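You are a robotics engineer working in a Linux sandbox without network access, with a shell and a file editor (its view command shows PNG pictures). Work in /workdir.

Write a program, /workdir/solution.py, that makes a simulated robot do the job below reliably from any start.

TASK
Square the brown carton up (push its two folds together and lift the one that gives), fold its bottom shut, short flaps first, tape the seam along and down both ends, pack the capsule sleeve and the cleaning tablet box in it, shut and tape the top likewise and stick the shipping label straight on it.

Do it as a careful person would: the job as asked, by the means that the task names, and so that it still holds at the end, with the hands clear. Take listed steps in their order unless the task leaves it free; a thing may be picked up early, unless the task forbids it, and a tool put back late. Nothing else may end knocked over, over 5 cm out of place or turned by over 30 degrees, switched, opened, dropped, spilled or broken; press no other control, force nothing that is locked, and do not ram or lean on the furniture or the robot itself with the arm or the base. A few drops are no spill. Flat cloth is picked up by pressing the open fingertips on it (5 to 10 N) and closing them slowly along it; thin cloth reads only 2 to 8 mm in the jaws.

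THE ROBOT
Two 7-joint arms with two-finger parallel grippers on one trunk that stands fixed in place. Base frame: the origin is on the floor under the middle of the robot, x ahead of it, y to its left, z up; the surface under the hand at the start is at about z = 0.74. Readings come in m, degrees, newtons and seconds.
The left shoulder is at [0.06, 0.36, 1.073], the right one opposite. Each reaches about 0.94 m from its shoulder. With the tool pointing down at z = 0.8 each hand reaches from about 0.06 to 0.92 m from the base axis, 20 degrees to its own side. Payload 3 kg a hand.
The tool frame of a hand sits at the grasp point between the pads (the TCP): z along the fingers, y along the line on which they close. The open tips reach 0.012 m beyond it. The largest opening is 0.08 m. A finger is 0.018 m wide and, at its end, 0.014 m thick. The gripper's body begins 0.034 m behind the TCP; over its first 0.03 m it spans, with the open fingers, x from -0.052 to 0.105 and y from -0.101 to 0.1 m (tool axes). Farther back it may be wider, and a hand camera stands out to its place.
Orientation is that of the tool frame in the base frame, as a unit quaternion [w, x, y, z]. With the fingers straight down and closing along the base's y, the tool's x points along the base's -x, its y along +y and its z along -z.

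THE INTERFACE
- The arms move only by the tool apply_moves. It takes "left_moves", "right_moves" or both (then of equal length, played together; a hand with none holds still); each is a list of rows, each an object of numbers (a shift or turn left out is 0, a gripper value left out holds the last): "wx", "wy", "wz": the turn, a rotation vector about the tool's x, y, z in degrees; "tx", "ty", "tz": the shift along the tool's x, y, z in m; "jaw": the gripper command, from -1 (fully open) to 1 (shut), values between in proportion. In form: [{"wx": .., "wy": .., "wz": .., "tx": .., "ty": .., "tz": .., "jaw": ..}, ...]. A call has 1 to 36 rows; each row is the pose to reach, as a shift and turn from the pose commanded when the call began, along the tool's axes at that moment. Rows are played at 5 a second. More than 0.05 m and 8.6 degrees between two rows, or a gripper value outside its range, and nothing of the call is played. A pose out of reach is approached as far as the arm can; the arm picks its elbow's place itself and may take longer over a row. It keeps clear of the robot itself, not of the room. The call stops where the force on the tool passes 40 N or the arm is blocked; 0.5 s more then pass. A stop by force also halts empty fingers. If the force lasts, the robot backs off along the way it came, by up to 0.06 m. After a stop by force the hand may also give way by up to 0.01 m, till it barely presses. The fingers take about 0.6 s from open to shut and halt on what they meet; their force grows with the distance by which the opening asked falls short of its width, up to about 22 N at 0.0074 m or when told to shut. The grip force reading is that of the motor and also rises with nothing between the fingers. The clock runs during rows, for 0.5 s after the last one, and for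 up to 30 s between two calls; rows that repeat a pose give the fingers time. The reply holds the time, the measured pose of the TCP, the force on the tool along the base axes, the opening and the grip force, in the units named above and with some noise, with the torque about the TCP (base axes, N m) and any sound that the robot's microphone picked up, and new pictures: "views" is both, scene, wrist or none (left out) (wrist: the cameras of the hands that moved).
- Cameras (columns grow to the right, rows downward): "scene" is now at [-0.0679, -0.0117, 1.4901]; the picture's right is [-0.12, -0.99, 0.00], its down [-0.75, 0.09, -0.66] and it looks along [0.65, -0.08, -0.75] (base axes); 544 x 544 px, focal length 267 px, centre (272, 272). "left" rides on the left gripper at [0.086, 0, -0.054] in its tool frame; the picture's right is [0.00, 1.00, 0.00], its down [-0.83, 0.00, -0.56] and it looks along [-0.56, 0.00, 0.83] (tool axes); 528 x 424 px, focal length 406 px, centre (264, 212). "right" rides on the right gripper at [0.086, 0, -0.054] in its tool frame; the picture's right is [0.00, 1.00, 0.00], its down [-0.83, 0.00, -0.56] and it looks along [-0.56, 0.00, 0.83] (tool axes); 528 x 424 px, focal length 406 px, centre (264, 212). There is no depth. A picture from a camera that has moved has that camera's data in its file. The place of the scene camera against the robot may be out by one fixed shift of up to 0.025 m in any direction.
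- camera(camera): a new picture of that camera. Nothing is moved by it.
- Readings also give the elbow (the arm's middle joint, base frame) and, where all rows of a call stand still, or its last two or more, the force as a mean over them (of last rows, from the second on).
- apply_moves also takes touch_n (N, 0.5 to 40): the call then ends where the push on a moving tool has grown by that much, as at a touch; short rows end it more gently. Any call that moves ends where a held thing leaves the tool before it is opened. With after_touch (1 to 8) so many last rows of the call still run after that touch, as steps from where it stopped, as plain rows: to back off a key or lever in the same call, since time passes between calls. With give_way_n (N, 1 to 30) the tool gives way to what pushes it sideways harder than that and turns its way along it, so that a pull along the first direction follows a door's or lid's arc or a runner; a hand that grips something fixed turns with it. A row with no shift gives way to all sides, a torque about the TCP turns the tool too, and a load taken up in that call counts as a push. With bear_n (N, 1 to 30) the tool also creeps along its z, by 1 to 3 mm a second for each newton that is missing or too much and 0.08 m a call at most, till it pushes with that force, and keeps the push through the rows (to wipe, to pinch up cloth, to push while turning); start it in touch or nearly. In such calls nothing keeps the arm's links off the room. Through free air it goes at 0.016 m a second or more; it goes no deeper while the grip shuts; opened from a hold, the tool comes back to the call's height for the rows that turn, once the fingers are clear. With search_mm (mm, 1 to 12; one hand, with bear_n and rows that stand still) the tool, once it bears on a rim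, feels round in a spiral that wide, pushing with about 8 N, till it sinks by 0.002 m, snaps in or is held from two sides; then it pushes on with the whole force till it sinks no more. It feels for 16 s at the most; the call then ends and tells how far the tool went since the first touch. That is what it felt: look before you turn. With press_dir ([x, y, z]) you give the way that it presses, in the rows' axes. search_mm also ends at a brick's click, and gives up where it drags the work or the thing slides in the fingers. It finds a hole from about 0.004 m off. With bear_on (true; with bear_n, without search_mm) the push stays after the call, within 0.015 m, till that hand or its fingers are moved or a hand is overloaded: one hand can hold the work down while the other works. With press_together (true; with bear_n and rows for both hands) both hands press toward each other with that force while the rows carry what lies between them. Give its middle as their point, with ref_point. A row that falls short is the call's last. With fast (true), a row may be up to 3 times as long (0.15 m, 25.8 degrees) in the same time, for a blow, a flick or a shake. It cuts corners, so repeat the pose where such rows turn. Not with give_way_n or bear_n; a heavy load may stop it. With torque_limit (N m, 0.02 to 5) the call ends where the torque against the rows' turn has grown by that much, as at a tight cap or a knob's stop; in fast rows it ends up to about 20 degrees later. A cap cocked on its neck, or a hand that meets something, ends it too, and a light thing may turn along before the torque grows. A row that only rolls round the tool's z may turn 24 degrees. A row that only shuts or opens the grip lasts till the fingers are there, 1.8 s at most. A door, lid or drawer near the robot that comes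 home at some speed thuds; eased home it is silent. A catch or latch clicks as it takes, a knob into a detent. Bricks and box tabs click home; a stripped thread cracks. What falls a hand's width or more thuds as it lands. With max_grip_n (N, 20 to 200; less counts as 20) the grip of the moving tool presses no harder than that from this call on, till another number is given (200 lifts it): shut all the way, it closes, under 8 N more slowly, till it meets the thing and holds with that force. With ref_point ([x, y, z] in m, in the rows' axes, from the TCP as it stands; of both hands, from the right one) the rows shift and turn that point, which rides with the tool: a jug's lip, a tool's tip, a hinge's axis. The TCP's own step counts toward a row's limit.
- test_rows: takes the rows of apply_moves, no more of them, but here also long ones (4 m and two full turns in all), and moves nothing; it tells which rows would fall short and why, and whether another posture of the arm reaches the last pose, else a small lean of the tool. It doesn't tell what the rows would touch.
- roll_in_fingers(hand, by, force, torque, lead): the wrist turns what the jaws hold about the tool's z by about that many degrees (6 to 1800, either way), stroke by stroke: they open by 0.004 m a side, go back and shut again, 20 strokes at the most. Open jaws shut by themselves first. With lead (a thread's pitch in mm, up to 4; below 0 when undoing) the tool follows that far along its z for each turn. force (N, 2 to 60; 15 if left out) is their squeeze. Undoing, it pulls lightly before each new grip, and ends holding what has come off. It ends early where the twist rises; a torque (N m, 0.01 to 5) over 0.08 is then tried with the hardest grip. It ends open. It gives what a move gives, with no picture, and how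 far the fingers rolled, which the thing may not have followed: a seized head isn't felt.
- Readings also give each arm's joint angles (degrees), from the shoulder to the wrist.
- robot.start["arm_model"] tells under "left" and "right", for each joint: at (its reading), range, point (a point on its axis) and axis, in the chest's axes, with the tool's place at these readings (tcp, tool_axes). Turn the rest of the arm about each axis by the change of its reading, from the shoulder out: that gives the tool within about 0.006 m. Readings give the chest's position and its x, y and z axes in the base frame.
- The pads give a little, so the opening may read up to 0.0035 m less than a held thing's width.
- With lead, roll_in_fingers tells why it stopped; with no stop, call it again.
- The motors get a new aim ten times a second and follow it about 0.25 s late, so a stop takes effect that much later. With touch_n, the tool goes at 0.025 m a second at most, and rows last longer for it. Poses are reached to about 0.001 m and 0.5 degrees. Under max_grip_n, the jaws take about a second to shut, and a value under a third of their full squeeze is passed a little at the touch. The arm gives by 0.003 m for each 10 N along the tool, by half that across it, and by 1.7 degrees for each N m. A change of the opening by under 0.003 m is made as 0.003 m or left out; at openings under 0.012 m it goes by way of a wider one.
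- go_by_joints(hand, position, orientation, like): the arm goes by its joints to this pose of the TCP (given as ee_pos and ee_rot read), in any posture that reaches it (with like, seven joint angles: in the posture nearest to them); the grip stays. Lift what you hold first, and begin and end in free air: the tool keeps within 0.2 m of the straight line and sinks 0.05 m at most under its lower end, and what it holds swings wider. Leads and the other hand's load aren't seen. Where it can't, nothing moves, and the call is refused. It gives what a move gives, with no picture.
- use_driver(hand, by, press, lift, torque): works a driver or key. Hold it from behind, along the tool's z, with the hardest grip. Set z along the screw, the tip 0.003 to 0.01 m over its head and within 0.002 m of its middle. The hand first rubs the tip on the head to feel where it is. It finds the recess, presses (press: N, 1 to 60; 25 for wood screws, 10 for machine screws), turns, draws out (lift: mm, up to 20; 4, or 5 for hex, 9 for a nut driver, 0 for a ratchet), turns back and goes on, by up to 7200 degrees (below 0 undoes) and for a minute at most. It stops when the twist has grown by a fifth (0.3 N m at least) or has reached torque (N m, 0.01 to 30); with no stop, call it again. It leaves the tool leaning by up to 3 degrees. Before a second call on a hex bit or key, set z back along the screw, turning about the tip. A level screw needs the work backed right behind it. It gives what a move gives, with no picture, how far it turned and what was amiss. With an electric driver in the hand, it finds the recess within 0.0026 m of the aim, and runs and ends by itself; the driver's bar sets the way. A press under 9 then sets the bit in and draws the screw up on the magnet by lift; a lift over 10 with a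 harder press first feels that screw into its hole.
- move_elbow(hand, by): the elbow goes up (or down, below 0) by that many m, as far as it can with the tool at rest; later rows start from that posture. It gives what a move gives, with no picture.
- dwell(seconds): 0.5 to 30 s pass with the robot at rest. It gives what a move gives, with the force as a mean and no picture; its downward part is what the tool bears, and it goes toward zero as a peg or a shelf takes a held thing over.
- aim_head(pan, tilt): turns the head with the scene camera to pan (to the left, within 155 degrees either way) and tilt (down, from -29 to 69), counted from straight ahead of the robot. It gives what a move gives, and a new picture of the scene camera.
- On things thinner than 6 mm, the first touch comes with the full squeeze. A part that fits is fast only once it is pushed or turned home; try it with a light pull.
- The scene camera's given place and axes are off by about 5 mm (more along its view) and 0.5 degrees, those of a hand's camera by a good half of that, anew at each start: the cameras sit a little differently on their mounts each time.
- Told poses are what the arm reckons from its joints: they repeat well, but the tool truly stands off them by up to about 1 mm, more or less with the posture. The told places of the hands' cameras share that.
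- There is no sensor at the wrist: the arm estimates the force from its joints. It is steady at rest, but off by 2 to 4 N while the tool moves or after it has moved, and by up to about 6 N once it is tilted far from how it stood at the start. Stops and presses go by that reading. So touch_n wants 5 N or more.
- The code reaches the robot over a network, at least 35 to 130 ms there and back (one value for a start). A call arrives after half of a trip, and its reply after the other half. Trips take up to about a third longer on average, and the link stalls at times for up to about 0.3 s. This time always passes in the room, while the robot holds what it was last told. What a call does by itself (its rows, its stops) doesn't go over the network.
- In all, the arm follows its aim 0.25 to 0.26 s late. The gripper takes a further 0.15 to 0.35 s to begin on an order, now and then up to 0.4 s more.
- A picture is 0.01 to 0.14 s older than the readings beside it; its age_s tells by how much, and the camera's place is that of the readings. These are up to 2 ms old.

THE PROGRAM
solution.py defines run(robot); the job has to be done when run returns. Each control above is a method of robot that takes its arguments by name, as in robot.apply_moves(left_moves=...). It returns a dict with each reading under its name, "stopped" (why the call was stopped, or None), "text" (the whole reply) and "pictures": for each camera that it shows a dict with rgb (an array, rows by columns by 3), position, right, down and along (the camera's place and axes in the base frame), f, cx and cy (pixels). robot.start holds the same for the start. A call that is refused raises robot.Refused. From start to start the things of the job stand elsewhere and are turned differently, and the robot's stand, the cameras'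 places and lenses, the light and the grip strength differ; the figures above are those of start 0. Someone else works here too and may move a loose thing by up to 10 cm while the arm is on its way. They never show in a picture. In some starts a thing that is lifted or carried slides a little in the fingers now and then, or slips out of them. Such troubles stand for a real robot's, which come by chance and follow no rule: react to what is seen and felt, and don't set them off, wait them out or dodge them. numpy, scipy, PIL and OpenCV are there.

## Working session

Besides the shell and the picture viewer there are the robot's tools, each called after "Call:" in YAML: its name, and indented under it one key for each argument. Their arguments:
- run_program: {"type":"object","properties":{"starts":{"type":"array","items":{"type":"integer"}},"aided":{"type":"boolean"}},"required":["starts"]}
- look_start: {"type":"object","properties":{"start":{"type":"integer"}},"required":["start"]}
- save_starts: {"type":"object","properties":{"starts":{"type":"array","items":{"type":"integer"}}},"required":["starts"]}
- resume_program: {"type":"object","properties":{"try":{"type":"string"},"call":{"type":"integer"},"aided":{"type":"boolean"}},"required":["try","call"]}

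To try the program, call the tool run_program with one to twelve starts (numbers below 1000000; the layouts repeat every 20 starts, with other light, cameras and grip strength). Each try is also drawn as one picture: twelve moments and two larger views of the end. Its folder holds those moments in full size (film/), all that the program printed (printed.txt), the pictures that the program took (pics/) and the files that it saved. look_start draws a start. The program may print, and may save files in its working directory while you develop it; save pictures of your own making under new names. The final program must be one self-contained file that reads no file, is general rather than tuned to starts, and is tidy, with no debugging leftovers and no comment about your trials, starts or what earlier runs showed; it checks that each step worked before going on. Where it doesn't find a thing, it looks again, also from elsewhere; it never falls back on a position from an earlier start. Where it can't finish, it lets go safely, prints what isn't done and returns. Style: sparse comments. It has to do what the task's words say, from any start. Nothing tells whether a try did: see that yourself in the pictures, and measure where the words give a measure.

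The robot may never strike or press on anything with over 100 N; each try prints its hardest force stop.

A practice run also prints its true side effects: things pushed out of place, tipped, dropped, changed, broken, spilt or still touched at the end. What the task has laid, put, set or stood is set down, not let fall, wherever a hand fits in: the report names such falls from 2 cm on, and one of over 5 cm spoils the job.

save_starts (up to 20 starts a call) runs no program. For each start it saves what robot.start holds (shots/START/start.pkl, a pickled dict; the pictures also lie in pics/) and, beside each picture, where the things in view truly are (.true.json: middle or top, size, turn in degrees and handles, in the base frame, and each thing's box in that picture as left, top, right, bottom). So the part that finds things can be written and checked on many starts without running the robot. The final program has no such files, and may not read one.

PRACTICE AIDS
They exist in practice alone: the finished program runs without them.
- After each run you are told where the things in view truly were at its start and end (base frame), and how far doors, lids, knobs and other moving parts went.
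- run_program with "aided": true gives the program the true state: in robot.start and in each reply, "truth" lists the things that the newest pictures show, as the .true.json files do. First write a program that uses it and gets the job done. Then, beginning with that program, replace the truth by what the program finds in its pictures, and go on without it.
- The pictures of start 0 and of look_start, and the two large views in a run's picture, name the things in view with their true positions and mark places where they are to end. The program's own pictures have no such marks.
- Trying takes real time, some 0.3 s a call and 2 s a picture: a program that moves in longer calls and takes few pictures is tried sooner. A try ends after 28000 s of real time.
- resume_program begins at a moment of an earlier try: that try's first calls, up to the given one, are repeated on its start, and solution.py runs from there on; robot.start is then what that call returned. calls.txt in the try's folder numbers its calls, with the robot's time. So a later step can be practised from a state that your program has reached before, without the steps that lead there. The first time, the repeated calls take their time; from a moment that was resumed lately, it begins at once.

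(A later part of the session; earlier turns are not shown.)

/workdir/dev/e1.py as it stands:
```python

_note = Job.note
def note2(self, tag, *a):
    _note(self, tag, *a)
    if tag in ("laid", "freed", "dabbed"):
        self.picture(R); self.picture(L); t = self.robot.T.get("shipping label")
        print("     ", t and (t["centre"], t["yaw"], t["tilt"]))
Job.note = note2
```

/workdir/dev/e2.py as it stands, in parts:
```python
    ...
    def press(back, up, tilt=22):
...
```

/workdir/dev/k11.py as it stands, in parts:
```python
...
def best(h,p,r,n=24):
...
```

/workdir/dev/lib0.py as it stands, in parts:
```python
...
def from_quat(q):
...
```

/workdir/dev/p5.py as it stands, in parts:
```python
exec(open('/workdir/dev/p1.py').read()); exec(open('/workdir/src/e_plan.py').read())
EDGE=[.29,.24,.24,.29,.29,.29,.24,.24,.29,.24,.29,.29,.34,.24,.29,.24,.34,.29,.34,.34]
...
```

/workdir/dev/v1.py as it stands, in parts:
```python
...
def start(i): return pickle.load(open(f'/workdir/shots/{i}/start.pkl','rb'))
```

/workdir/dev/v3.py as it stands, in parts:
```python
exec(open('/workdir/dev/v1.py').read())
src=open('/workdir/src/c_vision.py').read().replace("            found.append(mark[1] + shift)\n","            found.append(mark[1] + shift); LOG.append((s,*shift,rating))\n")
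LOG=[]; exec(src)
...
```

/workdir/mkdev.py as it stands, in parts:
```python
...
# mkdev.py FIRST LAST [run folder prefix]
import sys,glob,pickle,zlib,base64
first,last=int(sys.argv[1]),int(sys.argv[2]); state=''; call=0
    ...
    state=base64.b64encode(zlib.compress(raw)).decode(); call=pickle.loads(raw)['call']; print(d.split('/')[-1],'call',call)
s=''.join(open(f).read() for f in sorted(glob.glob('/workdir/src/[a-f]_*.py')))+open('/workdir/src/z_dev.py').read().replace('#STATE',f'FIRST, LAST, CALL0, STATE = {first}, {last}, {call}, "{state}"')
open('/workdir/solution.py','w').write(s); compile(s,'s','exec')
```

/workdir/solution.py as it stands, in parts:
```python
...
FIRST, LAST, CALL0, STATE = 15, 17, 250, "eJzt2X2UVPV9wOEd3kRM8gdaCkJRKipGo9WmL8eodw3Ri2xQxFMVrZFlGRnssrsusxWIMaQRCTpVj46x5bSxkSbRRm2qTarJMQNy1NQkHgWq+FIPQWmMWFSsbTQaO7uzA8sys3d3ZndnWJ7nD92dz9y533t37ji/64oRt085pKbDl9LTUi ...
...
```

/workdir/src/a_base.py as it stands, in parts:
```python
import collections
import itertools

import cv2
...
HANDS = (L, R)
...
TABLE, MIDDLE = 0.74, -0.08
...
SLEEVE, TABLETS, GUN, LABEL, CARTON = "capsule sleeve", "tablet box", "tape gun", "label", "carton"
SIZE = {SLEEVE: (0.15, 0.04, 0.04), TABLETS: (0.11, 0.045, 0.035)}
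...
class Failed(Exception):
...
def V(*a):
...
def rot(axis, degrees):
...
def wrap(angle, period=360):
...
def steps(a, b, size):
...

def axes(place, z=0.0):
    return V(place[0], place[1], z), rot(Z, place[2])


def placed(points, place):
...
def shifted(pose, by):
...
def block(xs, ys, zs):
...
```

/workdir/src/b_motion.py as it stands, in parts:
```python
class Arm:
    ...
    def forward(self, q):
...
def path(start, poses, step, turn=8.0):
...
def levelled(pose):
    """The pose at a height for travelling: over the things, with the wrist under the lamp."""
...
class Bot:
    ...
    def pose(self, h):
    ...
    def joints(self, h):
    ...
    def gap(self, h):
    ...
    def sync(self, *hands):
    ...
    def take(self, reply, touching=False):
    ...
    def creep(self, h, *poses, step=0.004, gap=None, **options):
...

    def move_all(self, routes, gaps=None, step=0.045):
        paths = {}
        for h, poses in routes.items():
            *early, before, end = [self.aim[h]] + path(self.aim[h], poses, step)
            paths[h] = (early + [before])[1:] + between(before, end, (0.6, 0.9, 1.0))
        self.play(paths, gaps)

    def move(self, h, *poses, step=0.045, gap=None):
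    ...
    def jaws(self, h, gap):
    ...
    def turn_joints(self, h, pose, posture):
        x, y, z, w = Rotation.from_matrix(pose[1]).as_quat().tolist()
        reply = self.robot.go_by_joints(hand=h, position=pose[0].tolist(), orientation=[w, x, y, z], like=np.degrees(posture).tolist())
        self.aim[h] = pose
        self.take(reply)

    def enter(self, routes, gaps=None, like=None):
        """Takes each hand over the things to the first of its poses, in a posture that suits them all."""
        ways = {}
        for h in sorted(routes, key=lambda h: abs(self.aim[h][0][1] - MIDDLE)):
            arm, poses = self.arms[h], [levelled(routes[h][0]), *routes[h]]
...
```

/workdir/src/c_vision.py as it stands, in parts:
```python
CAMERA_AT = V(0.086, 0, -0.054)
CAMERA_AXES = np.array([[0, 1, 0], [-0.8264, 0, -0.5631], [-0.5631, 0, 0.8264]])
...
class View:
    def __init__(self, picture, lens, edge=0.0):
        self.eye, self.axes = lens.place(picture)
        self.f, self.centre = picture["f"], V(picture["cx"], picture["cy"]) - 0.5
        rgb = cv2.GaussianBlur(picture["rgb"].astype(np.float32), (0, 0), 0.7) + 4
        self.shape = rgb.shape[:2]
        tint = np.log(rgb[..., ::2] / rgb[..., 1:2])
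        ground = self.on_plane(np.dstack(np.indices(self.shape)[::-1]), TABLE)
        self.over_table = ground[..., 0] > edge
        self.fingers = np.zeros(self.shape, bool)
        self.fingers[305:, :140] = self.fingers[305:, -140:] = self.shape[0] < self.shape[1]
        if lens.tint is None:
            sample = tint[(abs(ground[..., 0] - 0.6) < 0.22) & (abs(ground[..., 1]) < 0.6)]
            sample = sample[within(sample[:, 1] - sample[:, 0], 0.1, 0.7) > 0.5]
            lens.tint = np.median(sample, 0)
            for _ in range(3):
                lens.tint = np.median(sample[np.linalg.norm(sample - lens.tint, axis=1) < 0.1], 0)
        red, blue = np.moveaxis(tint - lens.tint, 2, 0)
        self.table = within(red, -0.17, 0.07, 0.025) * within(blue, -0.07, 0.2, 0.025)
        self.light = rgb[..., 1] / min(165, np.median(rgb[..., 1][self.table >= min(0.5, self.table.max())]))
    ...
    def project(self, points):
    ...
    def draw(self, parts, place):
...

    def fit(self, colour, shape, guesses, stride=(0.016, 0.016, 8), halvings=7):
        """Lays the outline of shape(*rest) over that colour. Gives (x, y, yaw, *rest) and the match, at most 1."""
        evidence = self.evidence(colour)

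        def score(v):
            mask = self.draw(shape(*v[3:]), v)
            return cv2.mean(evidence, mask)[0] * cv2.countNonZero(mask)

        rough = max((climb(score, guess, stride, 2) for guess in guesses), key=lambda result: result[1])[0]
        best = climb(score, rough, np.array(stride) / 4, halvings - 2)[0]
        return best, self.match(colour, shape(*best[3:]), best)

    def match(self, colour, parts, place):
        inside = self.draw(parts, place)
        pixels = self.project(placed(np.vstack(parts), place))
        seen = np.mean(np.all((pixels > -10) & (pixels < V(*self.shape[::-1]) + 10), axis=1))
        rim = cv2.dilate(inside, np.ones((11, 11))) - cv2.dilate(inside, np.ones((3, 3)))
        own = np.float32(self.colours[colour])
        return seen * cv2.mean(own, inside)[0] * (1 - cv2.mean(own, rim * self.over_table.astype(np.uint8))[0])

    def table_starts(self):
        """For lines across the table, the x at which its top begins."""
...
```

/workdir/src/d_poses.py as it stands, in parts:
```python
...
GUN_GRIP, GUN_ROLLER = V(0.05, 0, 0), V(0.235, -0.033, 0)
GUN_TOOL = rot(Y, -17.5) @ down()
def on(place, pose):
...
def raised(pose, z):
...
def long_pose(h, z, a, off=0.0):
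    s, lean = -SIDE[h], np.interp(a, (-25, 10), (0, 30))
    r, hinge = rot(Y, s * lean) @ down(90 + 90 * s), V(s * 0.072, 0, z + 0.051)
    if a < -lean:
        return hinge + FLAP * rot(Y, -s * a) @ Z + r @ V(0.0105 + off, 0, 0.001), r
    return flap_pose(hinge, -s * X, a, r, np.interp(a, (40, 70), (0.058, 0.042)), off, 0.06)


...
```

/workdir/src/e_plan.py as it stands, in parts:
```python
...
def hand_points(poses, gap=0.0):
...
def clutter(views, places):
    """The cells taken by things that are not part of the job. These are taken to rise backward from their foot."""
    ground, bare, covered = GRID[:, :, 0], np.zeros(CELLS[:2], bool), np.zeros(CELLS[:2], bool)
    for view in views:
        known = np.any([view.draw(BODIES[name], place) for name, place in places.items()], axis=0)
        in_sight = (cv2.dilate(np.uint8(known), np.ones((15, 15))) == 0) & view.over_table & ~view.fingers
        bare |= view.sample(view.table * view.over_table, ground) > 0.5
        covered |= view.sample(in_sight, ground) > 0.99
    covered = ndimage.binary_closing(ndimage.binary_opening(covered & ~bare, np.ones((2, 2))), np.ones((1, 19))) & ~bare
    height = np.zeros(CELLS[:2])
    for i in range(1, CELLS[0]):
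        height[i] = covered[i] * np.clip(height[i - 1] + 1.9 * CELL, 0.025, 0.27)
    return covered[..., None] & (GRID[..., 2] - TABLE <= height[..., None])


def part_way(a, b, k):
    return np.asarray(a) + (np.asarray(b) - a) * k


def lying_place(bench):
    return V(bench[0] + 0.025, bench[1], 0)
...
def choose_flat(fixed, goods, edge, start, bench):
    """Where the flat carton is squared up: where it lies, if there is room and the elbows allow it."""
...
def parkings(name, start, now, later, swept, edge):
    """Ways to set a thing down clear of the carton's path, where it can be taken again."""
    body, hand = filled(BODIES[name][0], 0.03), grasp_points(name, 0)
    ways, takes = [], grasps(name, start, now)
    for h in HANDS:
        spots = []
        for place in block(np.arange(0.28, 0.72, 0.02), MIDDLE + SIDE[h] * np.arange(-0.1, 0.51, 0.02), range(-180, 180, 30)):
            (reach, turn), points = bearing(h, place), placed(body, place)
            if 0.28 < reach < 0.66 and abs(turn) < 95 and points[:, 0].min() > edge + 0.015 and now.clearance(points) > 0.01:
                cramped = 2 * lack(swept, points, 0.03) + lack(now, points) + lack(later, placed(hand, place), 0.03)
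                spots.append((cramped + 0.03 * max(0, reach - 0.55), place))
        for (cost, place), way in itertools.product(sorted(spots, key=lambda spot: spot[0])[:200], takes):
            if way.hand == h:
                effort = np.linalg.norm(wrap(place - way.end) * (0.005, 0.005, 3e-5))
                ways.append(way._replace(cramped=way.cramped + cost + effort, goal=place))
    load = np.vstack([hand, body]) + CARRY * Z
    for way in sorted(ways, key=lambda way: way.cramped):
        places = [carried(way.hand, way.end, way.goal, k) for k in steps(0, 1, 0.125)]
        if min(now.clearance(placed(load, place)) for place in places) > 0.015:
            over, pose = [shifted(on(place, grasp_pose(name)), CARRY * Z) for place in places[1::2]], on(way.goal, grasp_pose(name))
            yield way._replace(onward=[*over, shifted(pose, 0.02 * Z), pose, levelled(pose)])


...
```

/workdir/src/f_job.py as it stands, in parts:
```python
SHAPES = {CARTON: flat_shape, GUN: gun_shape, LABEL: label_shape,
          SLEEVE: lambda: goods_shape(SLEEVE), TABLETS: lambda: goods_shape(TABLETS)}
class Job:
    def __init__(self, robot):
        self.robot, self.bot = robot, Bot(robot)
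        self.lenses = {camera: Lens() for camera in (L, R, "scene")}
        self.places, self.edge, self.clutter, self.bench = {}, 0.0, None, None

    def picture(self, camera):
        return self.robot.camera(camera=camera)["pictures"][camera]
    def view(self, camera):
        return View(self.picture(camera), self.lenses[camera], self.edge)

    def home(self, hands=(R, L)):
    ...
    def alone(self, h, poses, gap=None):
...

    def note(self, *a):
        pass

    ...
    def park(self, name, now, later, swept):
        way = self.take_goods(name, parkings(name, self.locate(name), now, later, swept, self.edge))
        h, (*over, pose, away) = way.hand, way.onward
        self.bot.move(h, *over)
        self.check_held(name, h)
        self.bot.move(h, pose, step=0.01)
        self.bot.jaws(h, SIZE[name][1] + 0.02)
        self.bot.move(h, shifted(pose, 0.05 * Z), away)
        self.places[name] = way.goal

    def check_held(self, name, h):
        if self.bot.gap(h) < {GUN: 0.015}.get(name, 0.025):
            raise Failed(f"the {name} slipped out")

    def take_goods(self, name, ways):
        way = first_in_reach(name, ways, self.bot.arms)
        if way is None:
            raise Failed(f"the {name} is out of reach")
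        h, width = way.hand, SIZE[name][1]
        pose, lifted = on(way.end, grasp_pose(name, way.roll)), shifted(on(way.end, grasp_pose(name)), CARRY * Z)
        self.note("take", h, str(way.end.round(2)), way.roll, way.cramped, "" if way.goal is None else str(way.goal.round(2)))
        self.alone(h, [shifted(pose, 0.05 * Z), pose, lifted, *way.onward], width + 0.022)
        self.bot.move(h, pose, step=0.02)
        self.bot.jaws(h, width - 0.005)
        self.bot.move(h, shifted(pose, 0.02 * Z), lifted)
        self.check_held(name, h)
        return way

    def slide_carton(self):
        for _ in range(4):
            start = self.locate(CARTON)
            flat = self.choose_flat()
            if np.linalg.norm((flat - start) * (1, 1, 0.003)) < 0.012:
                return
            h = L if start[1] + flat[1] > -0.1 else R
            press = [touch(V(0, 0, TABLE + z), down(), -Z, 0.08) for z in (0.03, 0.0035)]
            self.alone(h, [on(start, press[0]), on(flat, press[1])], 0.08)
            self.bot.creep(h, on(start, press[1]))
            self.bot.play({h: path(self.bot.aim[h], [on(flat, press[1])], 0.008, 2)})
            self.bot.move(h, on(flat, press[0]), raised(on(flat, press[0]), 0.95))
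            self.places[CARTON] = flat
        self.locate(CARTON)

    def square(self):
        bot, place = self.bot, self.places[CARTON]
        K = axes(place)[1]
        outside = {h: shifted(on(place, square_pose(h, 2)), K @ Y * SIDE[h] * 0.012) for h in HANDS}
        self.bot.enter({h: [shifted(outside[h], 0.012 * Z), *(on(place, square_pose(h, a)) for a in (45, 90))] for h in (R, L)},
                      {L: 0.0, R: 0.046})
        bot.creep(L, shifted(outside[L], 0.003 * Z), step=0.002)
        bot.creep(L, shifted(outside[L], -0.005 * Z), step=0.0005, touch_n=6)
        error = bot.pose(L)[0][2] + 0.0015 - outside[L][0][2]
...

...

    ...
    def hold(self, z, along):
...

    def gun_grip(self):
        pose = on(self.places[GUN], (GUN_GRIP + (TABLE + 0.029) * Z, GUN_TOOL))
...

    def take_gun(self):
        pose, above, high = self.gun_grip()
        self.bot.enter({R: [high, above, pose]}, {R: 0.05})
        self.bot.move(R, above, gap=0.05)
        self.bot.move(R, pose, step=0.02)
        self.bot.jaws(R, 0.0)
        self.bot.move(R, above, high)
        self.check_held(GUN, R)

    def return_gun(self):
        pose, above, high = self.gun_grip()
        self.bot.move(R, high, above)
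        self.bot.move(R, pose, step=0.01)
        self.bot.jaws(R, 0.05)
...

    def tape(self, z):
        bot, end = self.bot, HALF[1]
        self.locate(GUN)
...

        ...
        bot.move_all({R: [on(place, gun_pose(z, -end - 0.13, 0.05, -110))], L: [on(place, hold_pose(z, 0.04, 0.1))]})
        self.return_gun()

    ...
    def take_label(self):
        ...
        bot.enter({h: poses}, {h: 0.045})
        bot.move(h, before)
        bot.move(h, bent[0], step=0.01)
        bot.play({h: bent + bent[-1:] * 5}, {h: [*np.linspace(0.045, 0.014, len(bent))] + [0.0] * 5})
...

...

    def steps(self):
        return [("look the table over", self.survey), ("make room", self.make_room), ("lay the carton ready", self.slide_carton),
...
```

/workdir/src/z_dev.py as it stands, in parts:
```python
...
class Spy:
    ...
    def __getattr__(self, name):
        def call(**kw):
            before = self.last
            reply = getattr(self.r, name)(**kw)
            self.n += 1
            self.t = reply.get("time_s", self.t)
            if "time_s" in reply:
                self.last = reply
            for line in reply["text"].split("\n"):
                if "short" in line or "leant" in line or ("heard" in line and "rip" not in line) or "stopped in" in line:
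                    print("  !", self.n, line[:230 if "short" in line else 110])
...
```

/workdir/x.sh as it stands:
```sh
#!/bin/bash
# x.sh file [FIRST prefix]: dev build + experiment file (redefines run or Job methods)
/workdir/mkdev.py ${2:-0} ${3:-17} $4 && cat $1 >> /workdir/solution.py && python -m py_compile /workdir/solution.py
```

Call:
resume_program:
  try: "085_start11"
  call: 250
  aided: true

```text
start 11: the program ran to its end; ended at 761 s after 19 calls; force stops 0; side effects: order label is still touched; capsule sleeve was let fall 2 cm into its place; picture: runs/089_start11/film.png
truly, at the start (base frame, m): capsule sleeve middle [0.482, 0.165, 0.76], turned -106.0 degrees; brown carton inside top [0.4, -0.1, 0.813], turned -90.0 degrees; cleaning tablet box middle [0.633, -0.168, 0.757], turned 64.0 degrees; shipping label middle [0.595, 0.16, 0.815], turned -90.0 degrees; label feeder middle [0.621, 0.16, 0.777], turned -90.0 degrees; brown carton back top flap middle [0.531, -0.24, 0.751], turned to 0.0 degrees (shut 90.0, open 0.0); long dark post middle [0.615, 0.355, 0.832], turned -90.0 degrees; leaflet middle [0.819, -0.17, 0.873], turned -90.0 degrees; brown carton back wall middle [0.445, -0.24, 0.751], turned to 178.0 degrees (shut 90.0, open 0.0); long dark post middle [0.615, 0.405, 0.832], turned -90.0 degrees; brown carton front top flap middle [0.531, -0.1, 0.742], turned to 0.0 degrees (shut 90.0, open 0.0); red tape gun middle [0.509, -0.476, 0.769], turned 10.0 degrees; brown carton left top flap middle [0.527, -0.07, 0.748], turned to 0.0 degrees (shut 90.0, open 0.0); brown carton back bottom flap middle [0.359, -0.24, 0.751], turned to 0.0 degrees (shut 90.0, open 0.0); brown carton left wall middle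 [0.445, -0.07, 0.748], turned to 2.0 degrees (shut 90.0, open 0.0); short pale post middle [0.615, 0.455, 0.818], turned -90.0 degrees
truly, at the end (base frame, m): brown carton middle [0.497, -0.138, 0.792], turned -93.0 degrees; shipping label middle [0.558, 0.161, 0.982], turned -89.0 degrees; label feeder middle [0.621, 0.16, 0.777], turned -90.0 degrees; long dark post middle [0.615, 0.355, 0.832], turned -90.0 degrees; small carafe middle [0.445, 0.615, 0.774], turned -90.0 degrees; brown carton left top flap middle [0.429, -0.068, 0.839], turned to 90.0 degrees (shut 90.0, open 0.0); short pale post middle [0.615, 0.505, 0.818], turned -90.0 degrees; brown carton left wall middle [0.43, -0.032, 0.792], turned to 89.8 degrees (shut 90.0, open 0.0); pale shelf middle [0.42, 0.47, 0.745], turned -90.0 degrees; long dark post middle [0.615, 0.405, 0.832], turned -90.0 degrees; short pale post middle [0.615, 0.455, 0.818], turned -90.0 degrees; brass thumb nut middle [0.535, 0.36, 0.75], turned -90.0 degrees; slate tower foot middle [0.55, 0.66, 0.753], turned -90.0 degrees; cork coaster middle [0.445, 0.705, 0.745], turned -90.0 degrees; brown carton front top flap middle [0.462, -0.136, 0.843], turned to 90.3 degrees (shut 90.0, open 0.0); brown carton back top flap middle [0.389, -0.132, 0.843], turned to 90.2 degrees (shut 90.0, open 0.0)
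truly, parts that move: brown carton back top flap turns from 90 (shut) to 0 (open) degrees: 0 at the start, 0 to 90.2 on the way, 90.2 at the end; brown carton back wall turns from 90 (shut) to 0 (open) degrees: 178 at the start, 90.2 to 178 on the way, 90.2 at the end; brown carton front top flap turns from 90 (shut) to 0 (open) degrees: 0 at the start, 0 to 90.3 on the way, 90.3 at the end; brown carton left top flap turns from 90 (shut) to 0 (open) degrees: 0 at the start, 0 to 90 on the way, 90 at the end; brown carton back bottom flap turns from 90 (shut) to 0 (open) degrees: 0 at the start, 0 to 0 on the way, 0 at the end; brown carton left wall turns from 90 (shut) to 0 (open) degrees: 2 at the start, 2 to 89.8 on the way, 89.8 at the end; brown carton right top flap turns from 90 (shut) to 0 (open) degrees: 90 at the start, 90 to 90 on the way, 90 at the end; brown carton right wall turns from 90 (shut) to 0 (open) degrees: 89.8 at the start, 89.8 to 89.8 on the way, 89.8 at the end
15 stick the label on t0 c250
  car 0.422 -0.128 [-2.6] m0.93 err -3 6 0.2 bt90 bw90 lt90 lw90
  J l 60 3 -8 116 17 66 40 > 19 -4 -2 128 11 68 8 low 1.01 lamp 0.05
  lab 0.591 0.165 [0.4] m0.92 err -4 5 0.4 
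  peel right 45
  J r -22 -39 5 156 3 62 -20 > 22 -21 -22 155 -100 6 -176 low 0.98 lamp 0.95
  shut 0.0004 [2 0 4]
  pinched 0.0004
FAILED [1350, 1221, 254, 238, 1267, 68, 54] ['stick_label', 'enter', 'turn_joints', 'call', 'call', '_answer'] it found no way there; nothing moved
[(array([0.42, 0.54, 1.06]), [-3.8, -26.5, -21.5, 145.5, -10.6, 59.8, -17.7]), (array([0.519, 0.165, 1.03 ]), [46.8, 19.6, 7.8, 106.5, -63.0, 42.4, -172.6])]
['time_s: 761.2', 'left_ee_pos: [0.4199, 0.5401, 1.0601]']
```

```bash
cd /workdir && python - <<'EOF'
s=open('src/b_motion.py').read()
s=s.replace('''        reply = self.robot.go_by_joints(hand=h, position=pose[0].tolist(), orientation=[w, x, y, z], like=np.degrees(posture).tolist())
        self.aim[h] = pose
        self.take(reply)
''','''        try:
            reply = self.robot.go_by_joints(hand=h, position=pose[0].tolist(), orientation=[w, x, y, z], like=np.degrees(posture).tolist())
        except self.robot.Refused:
            way = [self.arms[h].forward(part_way(self.joints(h), posture, k)) for k in steps(0, 0.9, 0.1)]
            return self.move(h, *map(levelled, way), pose)
        self.aim[h] = pose
        self.take(reply)
''')
open('src/b_motion.py','w').write(s)
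s=open('src/e_plan.py').read()
p='''def part_way(a, b, k):
    return np.asarray(a) + (np.asarray(b) - a) * k


'''
s=s.replace(p,''); open('src/e_plan.py','w').write(s)
s=open('src/a_base.py').read()
s=s.replace('def axes(place',p+'def axes(place'); open('src/a_base.py','w').write(s)
s=open('src/z_dev.py').read()
s=s.replace('''            reply = getattr(self.r, name)(**kw)
''','''            try:
                reply = getattr(self.r, name)(**kw)
            except self.Refused as e:
                print("  ! refused", name, kw.get("hand"), str(e)[:150])
                self.n += 1
                raise
''')
open('src/z_dev.py','w').write(s)
EOF
tail -3 runs/089_start11/calls.txt; ./x.sh dev/e1.py 15 17 085_start11
```

```text
266 760.0 s apply_moves
267 761.2 s apply_moves
268 761.3 s camera
085_start11 call 250
```

Call:
resume_program:
  try: "085_start11"
  call: 250
  aided: true

```text
start 11: the program ran to its end; ended at 826 s after 49 calls; force stops 0; side effects: capsule sleeve was let fall 2 cm into its place; picture: runs/090_start11/film.png
truly, at the start (base frame, m): capsule sleeve middle [0.482, 0.165, 0.76], turned -106.0 degrees; brown carton inside top [0.4, -0.1, 0.813], turned -90.0 degrees; cleaning tablet box middle [0.633, -0.168, 0.757], turned 64.0 degrees; shipping label middle [0.595, 0.16, 0.815], turned -90.0 degrees; label feeder middle [0.621, 0.16, 0.777], turned -90.0 degrees; brown carton back top flap middle [0.531, -0.24, 0.751], turned to 0.0 degrees (shut 90.0, open 0.0); long dark post middle [0.615, 0.355, 0.832], turned -90.0 degrees; leaflet middle [0.819, -0.17, 0.873], turned -90.0 degrees; brown carton back wall middle [0.445, -0.24, 0.751], turned to 178.0 degrees (shut 90.0, open 0.0); long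 dark post middle [0.615, 0.405, 0.832], turned -90.0 degrees; brown carton front top flap middle [0.531, -0.1, 0.742], turned to 0.0 degrees (shut 90.0, open 0.0); red tape gun middle [0.509, -0.476, 0.769], turned 10.0 degrees; brown carton left top flap middle [0.527, -0.07, 0.748], turned to 0.0 degrees (shut 90.0, open 0.0); brown carton back bottom flap middle [0.359, -0.24, 0.751], turned to 0.0 degrees (shut 90.0, open 0.0); brown carton left wall middle [0.445, -0.07, 0.748], turned to 2.0 degrees (shut 90.0, open 0.0); short pale post middle [0.615, 0.455, 0.818], turned -90.0 degrees
truly, at the end (base frame, m): brown carton middle [0.498, -0.138, 0.792], turned -93.0 degrees; shipping label middle [0.456, -0.125, 0.845], turned -3.0 degrees; long dark post middle [0.615, 0.355, 0.832], turned -90.0 degrees; long dark post middle [0.615, 0.405, 0.832], turned -90.0 degrees; red tape gun middle [0.515, -0.477, 0.769], turned 10.0 degrees; pale shelf middle [0.42, 0.47, 0.745], turned -90.0 degrees; brown carton right top flap middle [0.423, -0.201, 0.839], turned to 90.0 degrees (shut 90.0, open 0.0); brown carton right wall middle [0.422, -0.237, 0.792], turned to 89.8 degrees (shut 90.0, open 0.0); short pale post middle [0.615, 0.455, 0.818], turned -90.0 degrees; short pale post middle [0.615, 0.505, 0.818], turned -90.0 degrees; folded orange t-shirt middle [0.522, -0.685, 0.791], turned -90.0 degrees; post rack middle [0.615, 0.43, 0.758], turned -90.0 degrees; brown carton back top flap middle [0.391, -0.133, 0.843], turned to 90.1 degrees (shut 90.0, open 0.0); folded orange t-shirt middle [0.522, -0.69, 0.771], turned -89.0 degrees; small carafe middle [0.445, 0.615, 0.774], turned -90.0 degrees; brown carton front top flap middle [0.463, -0.137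, 0.843], turned to 90.3 degrees (shut 90.0, open 0.0)
truly, parts that move: brown carton back top flap turns from 90 (shut) to 0 (open) degrees: 0 at the start, 0 to 90.2 on the way, 90.1 at the end; brown carton back wall turns from 90 (shut) to 0 (open) degrees: 178 at the start, 90.2 to 178 on the way, 90.2 at the end; brown carton front top flap turns from 90 (shut) to 0 (open) degrees: 0 at the start, 0 to 90.3 on the way, 90.3 at the end; brown carton left top flap turns from 90 (shut) to 0 (open) degrees: 0 at the start, 0 to 90 on the way, 90 at the end; brown carton back bottom flap turns from 90 (shut) to 0 (open) degrees: 0 at the start, 0 to 0 on the way, 0 at the end; brown carton left wall turns from 90 (shut) to 0 (open) degrees: 2 at the start, 2 to 89.8 on the way, 89.8 at the end; brown carton right top flap turns from 90 (shut) to 0 (open) degrees: 90 at the start, 90 to 90 on the way, 90 at the end; brown carton right wall turns from 90 (shut) to 0 (open) degrees: 89.8 at the start, 89.8 to 89.8 on the way, 89.8 at the end
15 stick the label on t0 c250
  car 0.422 -0.128 [-2.6] m0.93 err -3 6 0.2 bt90 bw90 lt90 lw90
  J l 60 3 -8 116 17 66 40 > 20 -4 -3 128 11 68 8 low 1.01 lamp 0.05
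  lab 0.591 0.165 [0.1] m0.91 err -4 5 0.1 
  peel right 45
  J l 18 7 -4 114 11 72 6 > -22 -25 -5 146 -2 59 -25 low 1.01 lamp 0.03
  J r -22 -39 5 156 3 62 -20 > 22 -21 -22 155 -99 6 -176 low 0.99 lamp 0.95
  shut 0.0004 [-1 -2 -1]
  pinched 0.0004
  ! refused go_by_joints right it found no way there; nothing moved
  laid
      ([0.456, -0.119, 0.86], -3.0, 4)
  pressed [-3  1 10]
  freed [-3  1 10]
      ([0.456, -0.125, 0.846], -3.0, 4)
  dabbed
      ([0.456, -0.125, 0.845], -3.0, 0)
  lab 0.452 -0.120 [87.1] m0.86 err -4 5 0.1 
16 clear the hands t821 c296
  J l 45 11 2 108 16 66 37 > -3 -42 2 158 2 64 -2 low 1.02 lamp 0.05
```

```bash
cd /workdir && python - <<'EOF'
s=open('src/z_dev.py').read()
s=s.replace('''                self.n += 1
                raise''','''                raise''')
open('src/z_dev.py','w').write(s)
EOF
python dev/mont.py /tmp/a.png 2 1 $(ls runs/090_start11/pics/*left.png | tail -2); ./mkdev.py 13 14 085_start9
```

```text
085_start9 call 233
```

View /tmp/a.png

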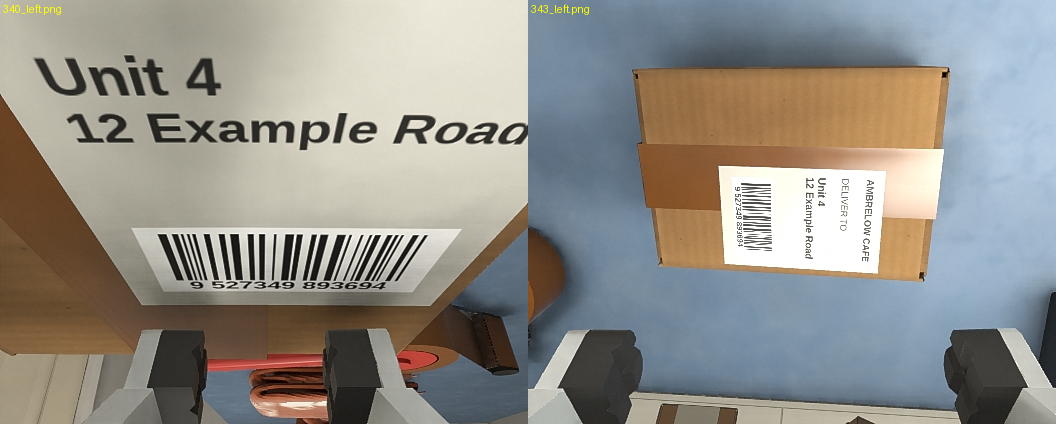

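Call:
resume_program:
  try: "085_start9"
  call: 233
  aided: true

```text
start 9: the program ran to its end; ended at 676 s after 8 calls; force stops 1, the hardest at 40 N; side effects: order carton back top is still touched; order carton front top is still touched; capsule sleeve was let fall 2 cm into its place; cleaning tablet box was let fall 3 cm into its place; picture: runs/091_start9/film.png
truly, at the start (base frame, m): capsule sleeve middle [0.553, -0.036, 0.76], turned -96.0 degrees; brown carton inside top [0.35, -0.05, 0.813], turned -90.0 degrees; cleaning tablet box middle [0.594, -0.161, 0.757], turned -174.0 degrees; shipping label middle [0.545, 0.21, 0.815], turned -90.0 degrees; label feeder middle [0.571, 0.21, 0.777], turned -90.0 degrees; leaflet middle [0.769, -0.12, 0.873], turned -90.0 degrees; long dark post middle [0.565, 0.405, 0.832], turned -90.0 degrees; brown carton back top flap middle [0.481, -0.19, 0.751], turned to 0.0 degrees (shut 90.0, open 0.0); long dark post middle [0.565, 0.455, 0.832], turned -90.0 degrees; red tape gun middle [0.459, -0.426, 0.769], turned 10.0 degrees; brown carton back wall middle [0.395, -0.19, 0.751], turned to 178.0 degrees (shut 90.0, open 0.0); brown carton left top flap middle [0.477, -0.02, 0.748], turned to 0.0 degrees (shut 90.0, open 0.0); short pale post middle [0.565, 0.505, 0.818], turned -90.0 degrees; brown carton left wall middle [0.395, -0.02, 0.748], turned to 2.0 degrees (shut 90.0, open 0.0); post rack middle [0.565, 0.48, 0.758], turned -90.0 degrees; brass thumb nut middle [0.485, 0.465, 0.75], turned -90.0 degrees
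truly, at the end (base frame, m): brown carton middle [0.499, -0.088, 0.792], turned -85.0 degrees; capsule sleeve middle [0.456, -0.094, 0.767], turned -88.0 degrees; brown carton inside top [0.428, -0.094, 0.748], turned -85.0 degrees; cleaning tablet box middle [0.402, -0.082, 0.765], turned 92.0 degrees; shipping label middle [0.545, 0.21, 0.815], turned -90.0 degrees; brown carton back top flap middle [0.337, -0.109, 0.873], turned to -33.7 degrees (shut 90.0, open 0.0); brown carton front top flap middle [0.52, -0.086, 0.872], turned to -36.5 degrees (shut 90.0, open 0.0); brown carton back wall middle [0.357, -0.107, 0.792], turned to 92.6 degrees (shut 90.0, open 0.0); brown carton right top flap middle [0.433, -0.164, 0.844], turned to 82.1 degrees (shut 90.0, open 0.0); brown carton left top flap middle [0.423, -0.031, 0.844], turned to 82.1 degrees (shut 90.0, open 0.0); brown carton back bottom flap middle [0.392, -0.104, 0.742], turned to 90.1 degrees (shut 90.0, open 0.0); brown carton front bottom flap middle [0.464, -0.091, 0.742], turned to 90.1 degrees (shut 90.0, open 0.0); brown carton right wall middle [0.437, -0.199, 0.792], turned to 87.4 degrees (shut 90.0, open 0.0); brown carton left wall middle [0.419, 0.004, 0.792], turned to 87.4 degrees (shut 90.0, open 0.0); brown carton right bottom flap middle [0.433, -0.163, 0.746], turned to 89.8 degrees (shut 90.0, open 0.0); brown carton left bottom flap middle [0.423, -0.031, 0.746], turned to 89.8 degrees (shut 90.0, open 0.0)
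truly, parts that move: brown carton back top flap turns from 90 (shut) to 0 (open) degrees: 0 at the start, -111.9 to 1.7 on the way, -33.7 at the end; brown carton back wall turns from 90 (shut) to 0 (open) degrees: 178 at the start, 47.5 to 178 on the way, 92.6 at the end; brown carton left top flap turns from 90 (shut) to 0 (open) degrees: 0 at the start, 0 to 136 on the way, 82.1 at the end; brown carton left wall turns from 90 (shut) to 0 (open) degrees: 2 at the start, 2 to 132.5 on the way, 87.4 at the end; brown carton back bottom flap turns from 90 (shut) to 0 (open) degrees: 0 at the start, 0 to 90.3 on the way, 90.1 at the end; brown carton left bottom flap turns from 90 (shut) to 0 (open) degrees: 0 at the start, 0 to 147.9 on the way, 89.8 at the end; brown carton front bottom flap turns from 90 (shut) to 0 (open) degrees: 0 at the start, 0 to 90.4 on the way, 90.1 at the end; brown carton right top flap turns from 90 (shut) to 0 (open) degrees: 82.2 at the start, 82.1 to 82.2 on the way, 82.1 at the end
13 fold the top's long flap t0 c233
  J r -16 -37 -1 155 -1 63 -17 > 20 -14 -10 141 -3 54 -173 low 1.02 lamp 0.95
  ! 240 left hand out of reach, approached as far as the arm can: row 11 (row 11: the arm would meet the other arm; short by 0.004 m and 0.0 degrees)
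FAILED [1358, 1254, 1113, 1101, 952, 219] ['<lambda>', 'fold_long_flaps', 'bend', 'both', 'play'] the left arm fell short
[(array([ 0.307, -0.11 ,  0.901]), [48.4, 12.4, 13.8, 131.0, -5.0, 37.0, 71.7]), (array([ 0.552, -0.084,  0.903]), [-25.0, 28.3, 55.6, 122.5, -33.0, 45.4, -134.2])]
['time_s: 676.3', 'left_ee_pos: [0.3068, -0.1101, 0.9006]']
```

```bash
cd /workdir
python - <<'EOF'
s=open('src/d_poses.py').read()
s=s.replace('np.interp(a, (-25, 10), (0, 30))','np.interp(a, (-65, -25, 10), (0, 15, 30))')
open('src/d_poses.py','w').write(s)

s=open('src/c_vision.py').read()
s=s.replace('def __init__(self, picture, lens, edge=0.0):','def __init__(self, picture, lens, edge=0.0, gap=0.08):')
s=s.replace('''        self.over_table = ground[..., 0] > edge
        self.fingers = np.zeros(self.shape, bool)
        self.fingers[305:, :140] = self.fingers[305:, -140:] = self.shape[0] < self.shape[1]
''','''        fingers = [block((-0.011, 0.011), (s * (gap / 2 - 0.003), s * (gap / 2 + 0.024)), (0.014, -0.034)) for s in (-1, 1)]
        fingers = self.draw([self.eye + ((part - CAMERA_AT) @ CAMERA_AXES.T - lens.shift) @ self.axes for part in fingers], (0, 0, 0))
        self.over_table = (ground[..., 0] > edge) & (fingers == 0)
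''')
s=s.replace('''    def match(self, colour, parts, place):
        inside = self.draw(parts, place)
        pixels = self.project(placed(np.vstack(parts), place))
        seen = np.mean(np.all((pixels > -10) & (pixels < V(*self.shape[::-1]) + 10), axis=1))
        rim = cv2.dilate(inside, np.ones((11, 11))) - cv2.dilate(inside, np.ones((3, 3)))
        own = np.float32(self.colours[colour])
        return seen * cv2.mean(own, inside)[0] * (1 - cv2.mean(own, rim * self.over_table.astype(np.uint8))[0])
''','''    def match(self, colour, parts, place):
        inside, own = self.draw(parts, place), np.float32(self.colours[colour])
        rim = cv2.dilate(inside, np.ones((11, 11))) - cv2.dilate(inside, np.ones((3, 3)))
        return cv2.mean(own, inside * self.over_table)[0] * (1 - cv2.mean(own, rim * self.over_table)[0])

    def share_seen(self, parts, place):
        pixels = self.project(placed(np.vstack(parts), place))
        return np.mean(np.all((pixels > -10) & (pixels < V(*self.shape[::-1]) + 10), axis=1))
''')
s=s.replace('''        return best, self.match(colour, shape(*best[3:]), best)''','''        parts = shape(*best[3:])
        return best, self.match(colour, parts, best) * (self.share_seen(parts, best) if whole else 1)''')
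s=s.replace('halvings=7):','halvings=7, whole=True):')
open('src/c_vision.py','w').write(s)
s=open('src/e_plan.py').read()
s=s.replace(' & view.over_table & ~view.fingers',' & view.over_table')
open('src/e_plan.py','w').write(s)

s=open('src/f_job.py').read()
s=s.replace('''        return View(self.picture(camera), self.lenses[camera], self.edge)''','''        return View(self.picture(camera), self.lenses[camera], self.edge, self.bot.gap(camera))''')
s=s.replace('for camera in (L, R, "scene")}','for camera in HANDS}')
s=s.replace('''        self.places, self.edge, self.clutter, self.bench = {}, 0.0, None, None
''','''        self.places, self.edge, self.clutter, self.bench = {}, 0.0, None, None
        self.held = {}
''')
s=s.replace('''    def note(self, *a):''','''    def confirm(self, name, h, shape=None):
        """A last look, from right beside a thing, for it may have been moved meanwhile."""
        place = self.places[name]
        fitted, match = self.view(h).fit(name, shape or SHAPES[name], [place], (0.006, 0.006, 3), 4, whole=False)
        self.note("confirm", name[:3], (fitted - place) * (1000, 1000, 1), match)
        if match < 0.5 or np.linalg.norm((fitted - place) * (1, 1, 0.001)) > 0.012:
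            raise Failed(f"the {name} was moved")

    def note(self, *a):''')
s=s.replace('''        self.alone(h, [shifted(pose, 0.05 * Z), pose, lifted, *way.onward], width + 0.022)
        self.bot.move(h, pose, step=0.02)
        self.bot.jaws(h, width - 0.005)
''','''        self.alone(h, [shifted(pose, 0.07 * Z), pose, lifted, *way.onward], width + 0.022)
        self.confirm(name, h)
        self.bot.lower(h, pose)
        self.bot.jaws(h, width - 0.005)
        self.held[h] = name, [lifted, shifted(pose, 0.02 * Z), pose]
''')
s=s.replace('''        h, (*over, pose, away) = way.hand, way.onward
        self.bot.move(h, *over)
        self.check_held(name, h)
        self.bot.move(h, pose, step=0.01)
        self.bot.jaws(h, SIZE[name][1] + 0.02)
        self.bot.move(h, shifted(pose, 0.05 * Z), away)
        self.places[name] = way.goal

    def check_held(self, name, h):
        if self.bot.gap(h) < {GUN: 0.015}.get(name, 0.025):
            raise Failed(f"the {name} slipped out")
''','''        self.held[way.hand] = name, way.onward[:-1]
        self.set_down(way.hand)
        self.places[name] = way.goal

    def check_held(self, h):
        name = self.held[h][0]
        if self.bot.gap(h) < (0.015 if name == GUN else SIZE[name][1] - 0.0045):
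            del self.held[h]
            raise Failed(f"the {name} slipped out")

    def set_down(self, h):
        name, (*over, pose) = self.held[h]
        self.bot.move(h, *over)
        self.check_held(h)
        self.bot.creep(h, pose, touch_n=10)
        self.bot.jaws(h, self.bot.gap(h) + 0.024)
        del self.held[h]
        self.bot.move(h, shifted(pose, 0.05 * Z), raised(pose, 1.0))
''')
s=s.replace('''        self.bot.move(h, shifted(pose, 0.02 * Z), lifted)
        self.check_held(name, h)''','''        self.note("grip", self.bot.gap(h), self.bot.last[h + "_finger_force"])
        self.bot.move(h, shifted(pose, 0.02 * Z), lifted)
        self.check_held(h)''')
a=s.index('    def gun_grip(self):'); b=s.index('    def tape(self, z):')
s=s[:a]+'''    def take_gun(self):
        pose = on(self.places[GUN], (GUN_GRIP + (TABLE + 0.029) * Z, GUN_TOOL))
        above, high = shifted(pose, 0.05 * Z), shifted(pose, V(0.05, 0, 0.24))
        self.bot.enter({R: [high, above, pose]}, {R: 0.05})
        self.bot.move(R, above)
        self.confirm(GUN, R)
        self.bot.lower(R, pose)
        self.bot.jaws(R, 0.0)
        self.held[R] = GUN, [high, shifted(pose, 0.03 * Z), pose]
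        self.bot.move(R, above, high)
        self.check_held(R)

'''+s[b:]
s=s.replace('self.check_held(GUN, R)','self.check_held(R)').replace('self.return_gun()','self.set_down(R)')
s=s.replace('''        self.check_held(name, h)
        bot.creep(h, inside, step=0.005, touch_n=8)
        self.note("packed", bot.pose(h)[0], bot.last["stopped"])
        bot.jaws(h, SIZE[name][1] + 0.006)
''','''        self.check_held(h)
        bot.lower(h, inside, 0.015)
        self.note("packed", bot.pose(h)[0], bot.last["stopped"])
        bot.jaws(h, SIZE[name][1] + 0.006)
        del self.held[h]
''')
s=s.replace('''            self.bot.creep(h, on(start, press[1]))
''','''            self.confirm(CARTON, h)
            self.bot.creep(h, on(start, press[1]))
''')
s=s.replace('''        bot.creep(L, shifted(outside[L], 0.003 * Z), step=0.002)
''','''        for h in HANDS:
            self.confirm(CARTON, h)
        bot.creep(L, shifted(outside[L], 0.003 * Z), step=0.002)
''')
s=s.replace('''        bot.move(h, before)
''','''        self.confirm(LABEL, h)
        bot.move(h, before)
''')
s=s.replace('''    def steps(self):''','''    def withdraw(self):
        """Lifts the hands off the work and puts back what they hold."""
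        bot = self.bot
        bot.sync(*HANDS)
        for h in sorted(HANDS, key=lambda h: -bot.aim[h][0][2]):
            back = shifted(bot.aim[h], -0.03 * bot.aim[h][1][:, 2])
            with contextlib.suppress(Failed):
                if back[0][2] < 1.03:
                    bot.move(h, back, levelled(back), step=0.02)
        for h in sorted(HANDS, key=lambda h: h in self.held):
            with contextlib.suppress(Failed):
                if h in self.held:
                    self.check_held(h)
                    bot.enter({h: self.held[h][1][-2:]})
                    self.held[h] = self.held[h][0], self.held[h][1][-2:]
                    self.set_down(h)
            with contextlib.suppress(Failed):
                self.home([h])

    def steps(self):''')
open('src/f_job.py','w').write(s)
s=open('src/a_base.py').read()
s=s.replace('import collections\n','import collections\nimport contextlib\n')
open('src/a_base.py','w').write(s)
s=open('src/b_motion.py').read()
s=s.replace('''    def move_all(self''','''    def lower(self, h, pose, slack=0.004):
        self.creep(h, pose, step=0.005, touch_n=10)
        if np.linalg.norm(self.aim[h][0] - pose[0]) > slack:
            raise Failed(f"the {h} hand met something")

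    def move_all(self''')
open('src/b_motion.py','w').write(s)
EOF
cat > src/z_dev.py <<'EOF'
import base64, builtins, pickle, traceback, zlib
np.set_printoptions(precision=3, suppress=True, linewidth=200)
#STATE
LOG = open("log.txt", "w", buffering=1)
VERBOSE = FIRST > 0


def log(*a, loud=False):
    print(*a, file=LOG)
    if loud or VERBOSE:
        print(*a)


WATCH = {"capsule sleeve": "cap", "cleaning tablet box": "tab", "red tape gun": "gun", "label feeder": "feeder", "brown carton": "carton", "leaflet": "leaflet"}


class Spy:
    def __init__(self, robot):
        self.r, self.start, self.Refused, self.n, self.T, self.t = robot, robot.start, robot.Refused, CALL0, {}, 0
        self.last, self.seen, self.inhand = robot.start, {}, {}

    def watch(self, reply):
        for t in reply.get("truth", []):
            n = WATCH.get(t["name"])
            if n is None:
                continue
            c = V(*t["centre"])
            poses = {}
            for h in HANDS:
                w, x, y, z = self.last[h + "_ee_rot"]
                poses[h] = V(*self.last[h + "_ee_pos"]), Rotation.from_quat([x, y, z, w]).as_matrix()
            h = min(HANDS, key=lambda h: np.linalg.norm(poses[h][0] - c))
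            d = np.linalg.norm(poses[h][0] - c)
            holder = [k for k, v in self.job.held.items() if v[0][:3] == n or v[0] == GUN and n == "gun"]
            if holder:
                rel = poses[holder[0]][1].T @ (c - poses[holder[0]][0])
                if n in self.inhand and np.linalg.norm(rel - self.inhand[n]) > 0.004:
                    log("  SLID", self.n, n, (1000 * self.inhand[n]).round(), (1000 * rel).round(), t["yaw"], t.get("tilt"), loud=np.linalg.norm(rel - self.inhand[n]) > 0.008)
                    self.inhand[n] = rel
                self.inhand.setdefault(n, rel)
            else:
                if n in self.seen and n not in self.inhand and np.linalg.norm(c - self.seen[n][0]) > (0.015 if n != "leaflet" else 0.003) and (n != "carton" or min(d, self.seen[n][1]) > 0.19):
                    log("  MOVED", n, "calls", self.seen[n][2], self.n, "t%.0f" % self.t, self.seen[n][0], c, "tcp %.2f>%.2f" % (self.seen[n][1], d), loud=n != "carton" or self.n - self.seen[n][2] < 3)
                self.inhand.pop(n, None)
            self.seen[n] = c, d, self.n

    def __getattr__(self, name):
        def call(**kw):
            before = self.last
            try:
                reply = getattr(self.r, name)(**kw)
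            except self.Refused as e:
                log("  ! refused", name, kw.get("hand"), str(e)[:150], loud=name != "go_by_joints")
                raise
            self.n += 1
            self.t = reply.get("time_s", self.t)
            if "time_s" in reply:
                self.last = reply
            for line in reply["text"].split("\n"):
                if "short" in line or "leant" in line or ("heard" in line and "rip" not in line and "snap" not in line) or "stopped in" in line:
                    log("  !", self.n, line[:200 if "short" in line else 100], loud="as much as was asked" not in line)
            if name == "go_by_joints":
                h = kw["hand"]
                arm, q0, q1 = self.job.bot.arms[h], *(np.radians(r[h + "_joint angles"]) for r in (before, reply))
                poses = [arm.forward(q0 + (q1 - q0) * k)[:2] for k in np.linspace(0, 1, 15)]
                tops = np.array([p - r[:, 2] * d for p, r in poses for d in (0.21, 0.255)])
                lamp = np.maximum(1.39 - tops[:, 2], 0.57 - 0.47 * (tops[:, 2] - 1.39) - tops[:, 0])[tops[:, 1] > -0.25]
                print("  J", self.n, h[0], *np.degrees(q0).round().astype(int), ">", *np.degrees(q1).round().astype(int), "low %.2f lamp %.2f" % (hand_points(poses)[:, 2].min(), lamp.min(initial=1) - 0.05), file=LOG)
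            self.T = {t["name"].replace("brown carton ", ""): t for t in reply.get("truth", [])} or self.T
            self.watch(reply)
            return reply
        return call


def true_place(T, name):
    if name in SIZE:
        t = T.get("capsule sleeve" if name == SLEEVE else "cleaning tablet box")
        return t and V(*t["centre"][:2], t["yaw"])
    if name == LABEL:
        t = T.get("shipping label")
        return t and V(*t["centre"][:2], t["yaw"] + 90)
    if name == GUN:
        t = T.get("red tape gun")
        return t and V(*t["handles"][0][:2], t["yaw"])
    w = T.get("back wall")
    if w and w["now"] > 170:
        a = wrap(np.degrees(np.arctan2(w["axis"][1], w["axis"][0])), 180)
        return V(*(V(*w["centre"]) + rot(Z, a) @ V(0, 0.07, 0))[:2], a)
    for a, c, turn in (("left", "right", 0), ("back", "front", 90)):
        for end in ("bottom", "top"):
            if f"{a} {end} flap" in T and f"{c} {end} flap" in T:
                p, q = (np.array(T[f"{n} {end} flap"]["pivot"]) for n in (a, c))
                if abs(p[2] - q[2]) < 0.02 and p[2] > 0.825:
                    return V(*(p + q)[:2] / 2, np.degrees(np.arctan2(*(p - q)[1::-1])) - 90 + turn)
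    if w and abs(w["axis"][2]) < 0.3:
        return V(*w["centre"][:2], np.degrees(np.arctan2(w["axis"][1], w["axis"][0])))


def short(v):
    if isinstance(v, (np.ndarray, tuple, list)):
        v = np.asarray(v, float)
        return str(v.round().astype(int) if abs(v).max() > 1.2 and not isinstance(v, tuple) else v.round(3)).replace("  ", " ")
    return "%.4f" % v if isinstance(v, (float, np.floating)) else str(v)[:40]


def note(self, tag, *a):
    T = self.robot.T
    if tag in SHAPES:
        p = true_place(T, tag)
        err = "?" if p is None else "%.0f %.0f %.1f" % (*(a[0] - [*p, *a[0][3:]])[:2] * 1000, wrap(a[0][2] - p[2], 180))
        fl = " ".join(f"{n[0]}{n.split()[1][0]}{t['now']:.0f}" for n, t in sorted(T.items()) if "now" in t and n[0] in "bl") if tag == CARTON else ""
        log(" ", tag[:3], "%.3f %.3f" % tuple(a[0][:2]), a[0][2:].round(1), "m%.2f" % a[1], "err", err, fl, loud=a[1] < 0.7)
    else:
        log(" ", tag, *map(short, a))


Job.note = note


def run(robot):
    spy = Spy(robot)
    state = pickle.loads(zlib.decompress(base64.b64decode(STATE))) if STATE else None
    if state:
        spy.start = {**robot.start, **state["start"]}
    job = spy.job = Job(spy)
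    if state:
        job.__dict__.update(state["job"])
        job.bot.aim = state["aim"]
        for c in HANDS:
            d = state["lenses"][c]
            job.lenses[c].__dict__.update(d if isinstance(d, dict) else {"tint": d[0], "shift": d[1]})

    def save(k):
        pickle.dump({"call": spy.n, "start": {n: spy.start[n] for n in ("arm_model", "chest position")}, "aim": job.bot.aim,
                     "lenses": {c: l.__dict__ for c, l in job.lenses.items()},
                     "job": {n: v for n, v in job.__dict__.items() if n not in ("robot", "bot", "lenses")}}, open(f"state{k}.pkl", "wb"))

    for k, (what, step) in list(enumerate(job.steps()))[FIRST:LAST]:
        save(k)
        log(k, what[:24], "t%.0f c%d" % (spy.t, spy.n))
        for attempt in range(TRIES):
            try:
                step()
                break
            except (Failed, robot.Refused) as e:
                log("FAILED", k, "c%d" % spy.n, [f.name for f in traceback.extract_tb(e.__traceback__)][1:], str(e)[:120], loud=True)
                log([(job.bot.pose(h)[0], job.bot.last[h + "_joint angles"]) for h in HANDS])
                job.picture("scene")
                if attempt < TRIES - 1:
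                    job.withdraw()
        else:
            return
        if k == 0:
            log("  edge %.3f" % job.edge, "bench", job.bench, "flat", job.choose_flat())
    save(k + 1)
    log("END", k + 1, loud=True)
EOF
sed -i 's/FIRST, LAST, CALL0, STATE = {first}, {last}, {call}, "{state}"/FIRST, LAST, CALL0, TRIES, STATE = {first}, {last}, {call}, {os.environ.get("TRIES", 2)}, "{state}"/; s/^import sys,/import os,sys,/' mkdev.py && ./mkdev.py 13 14 085_start9
```

```text
085_start9 call 233
```

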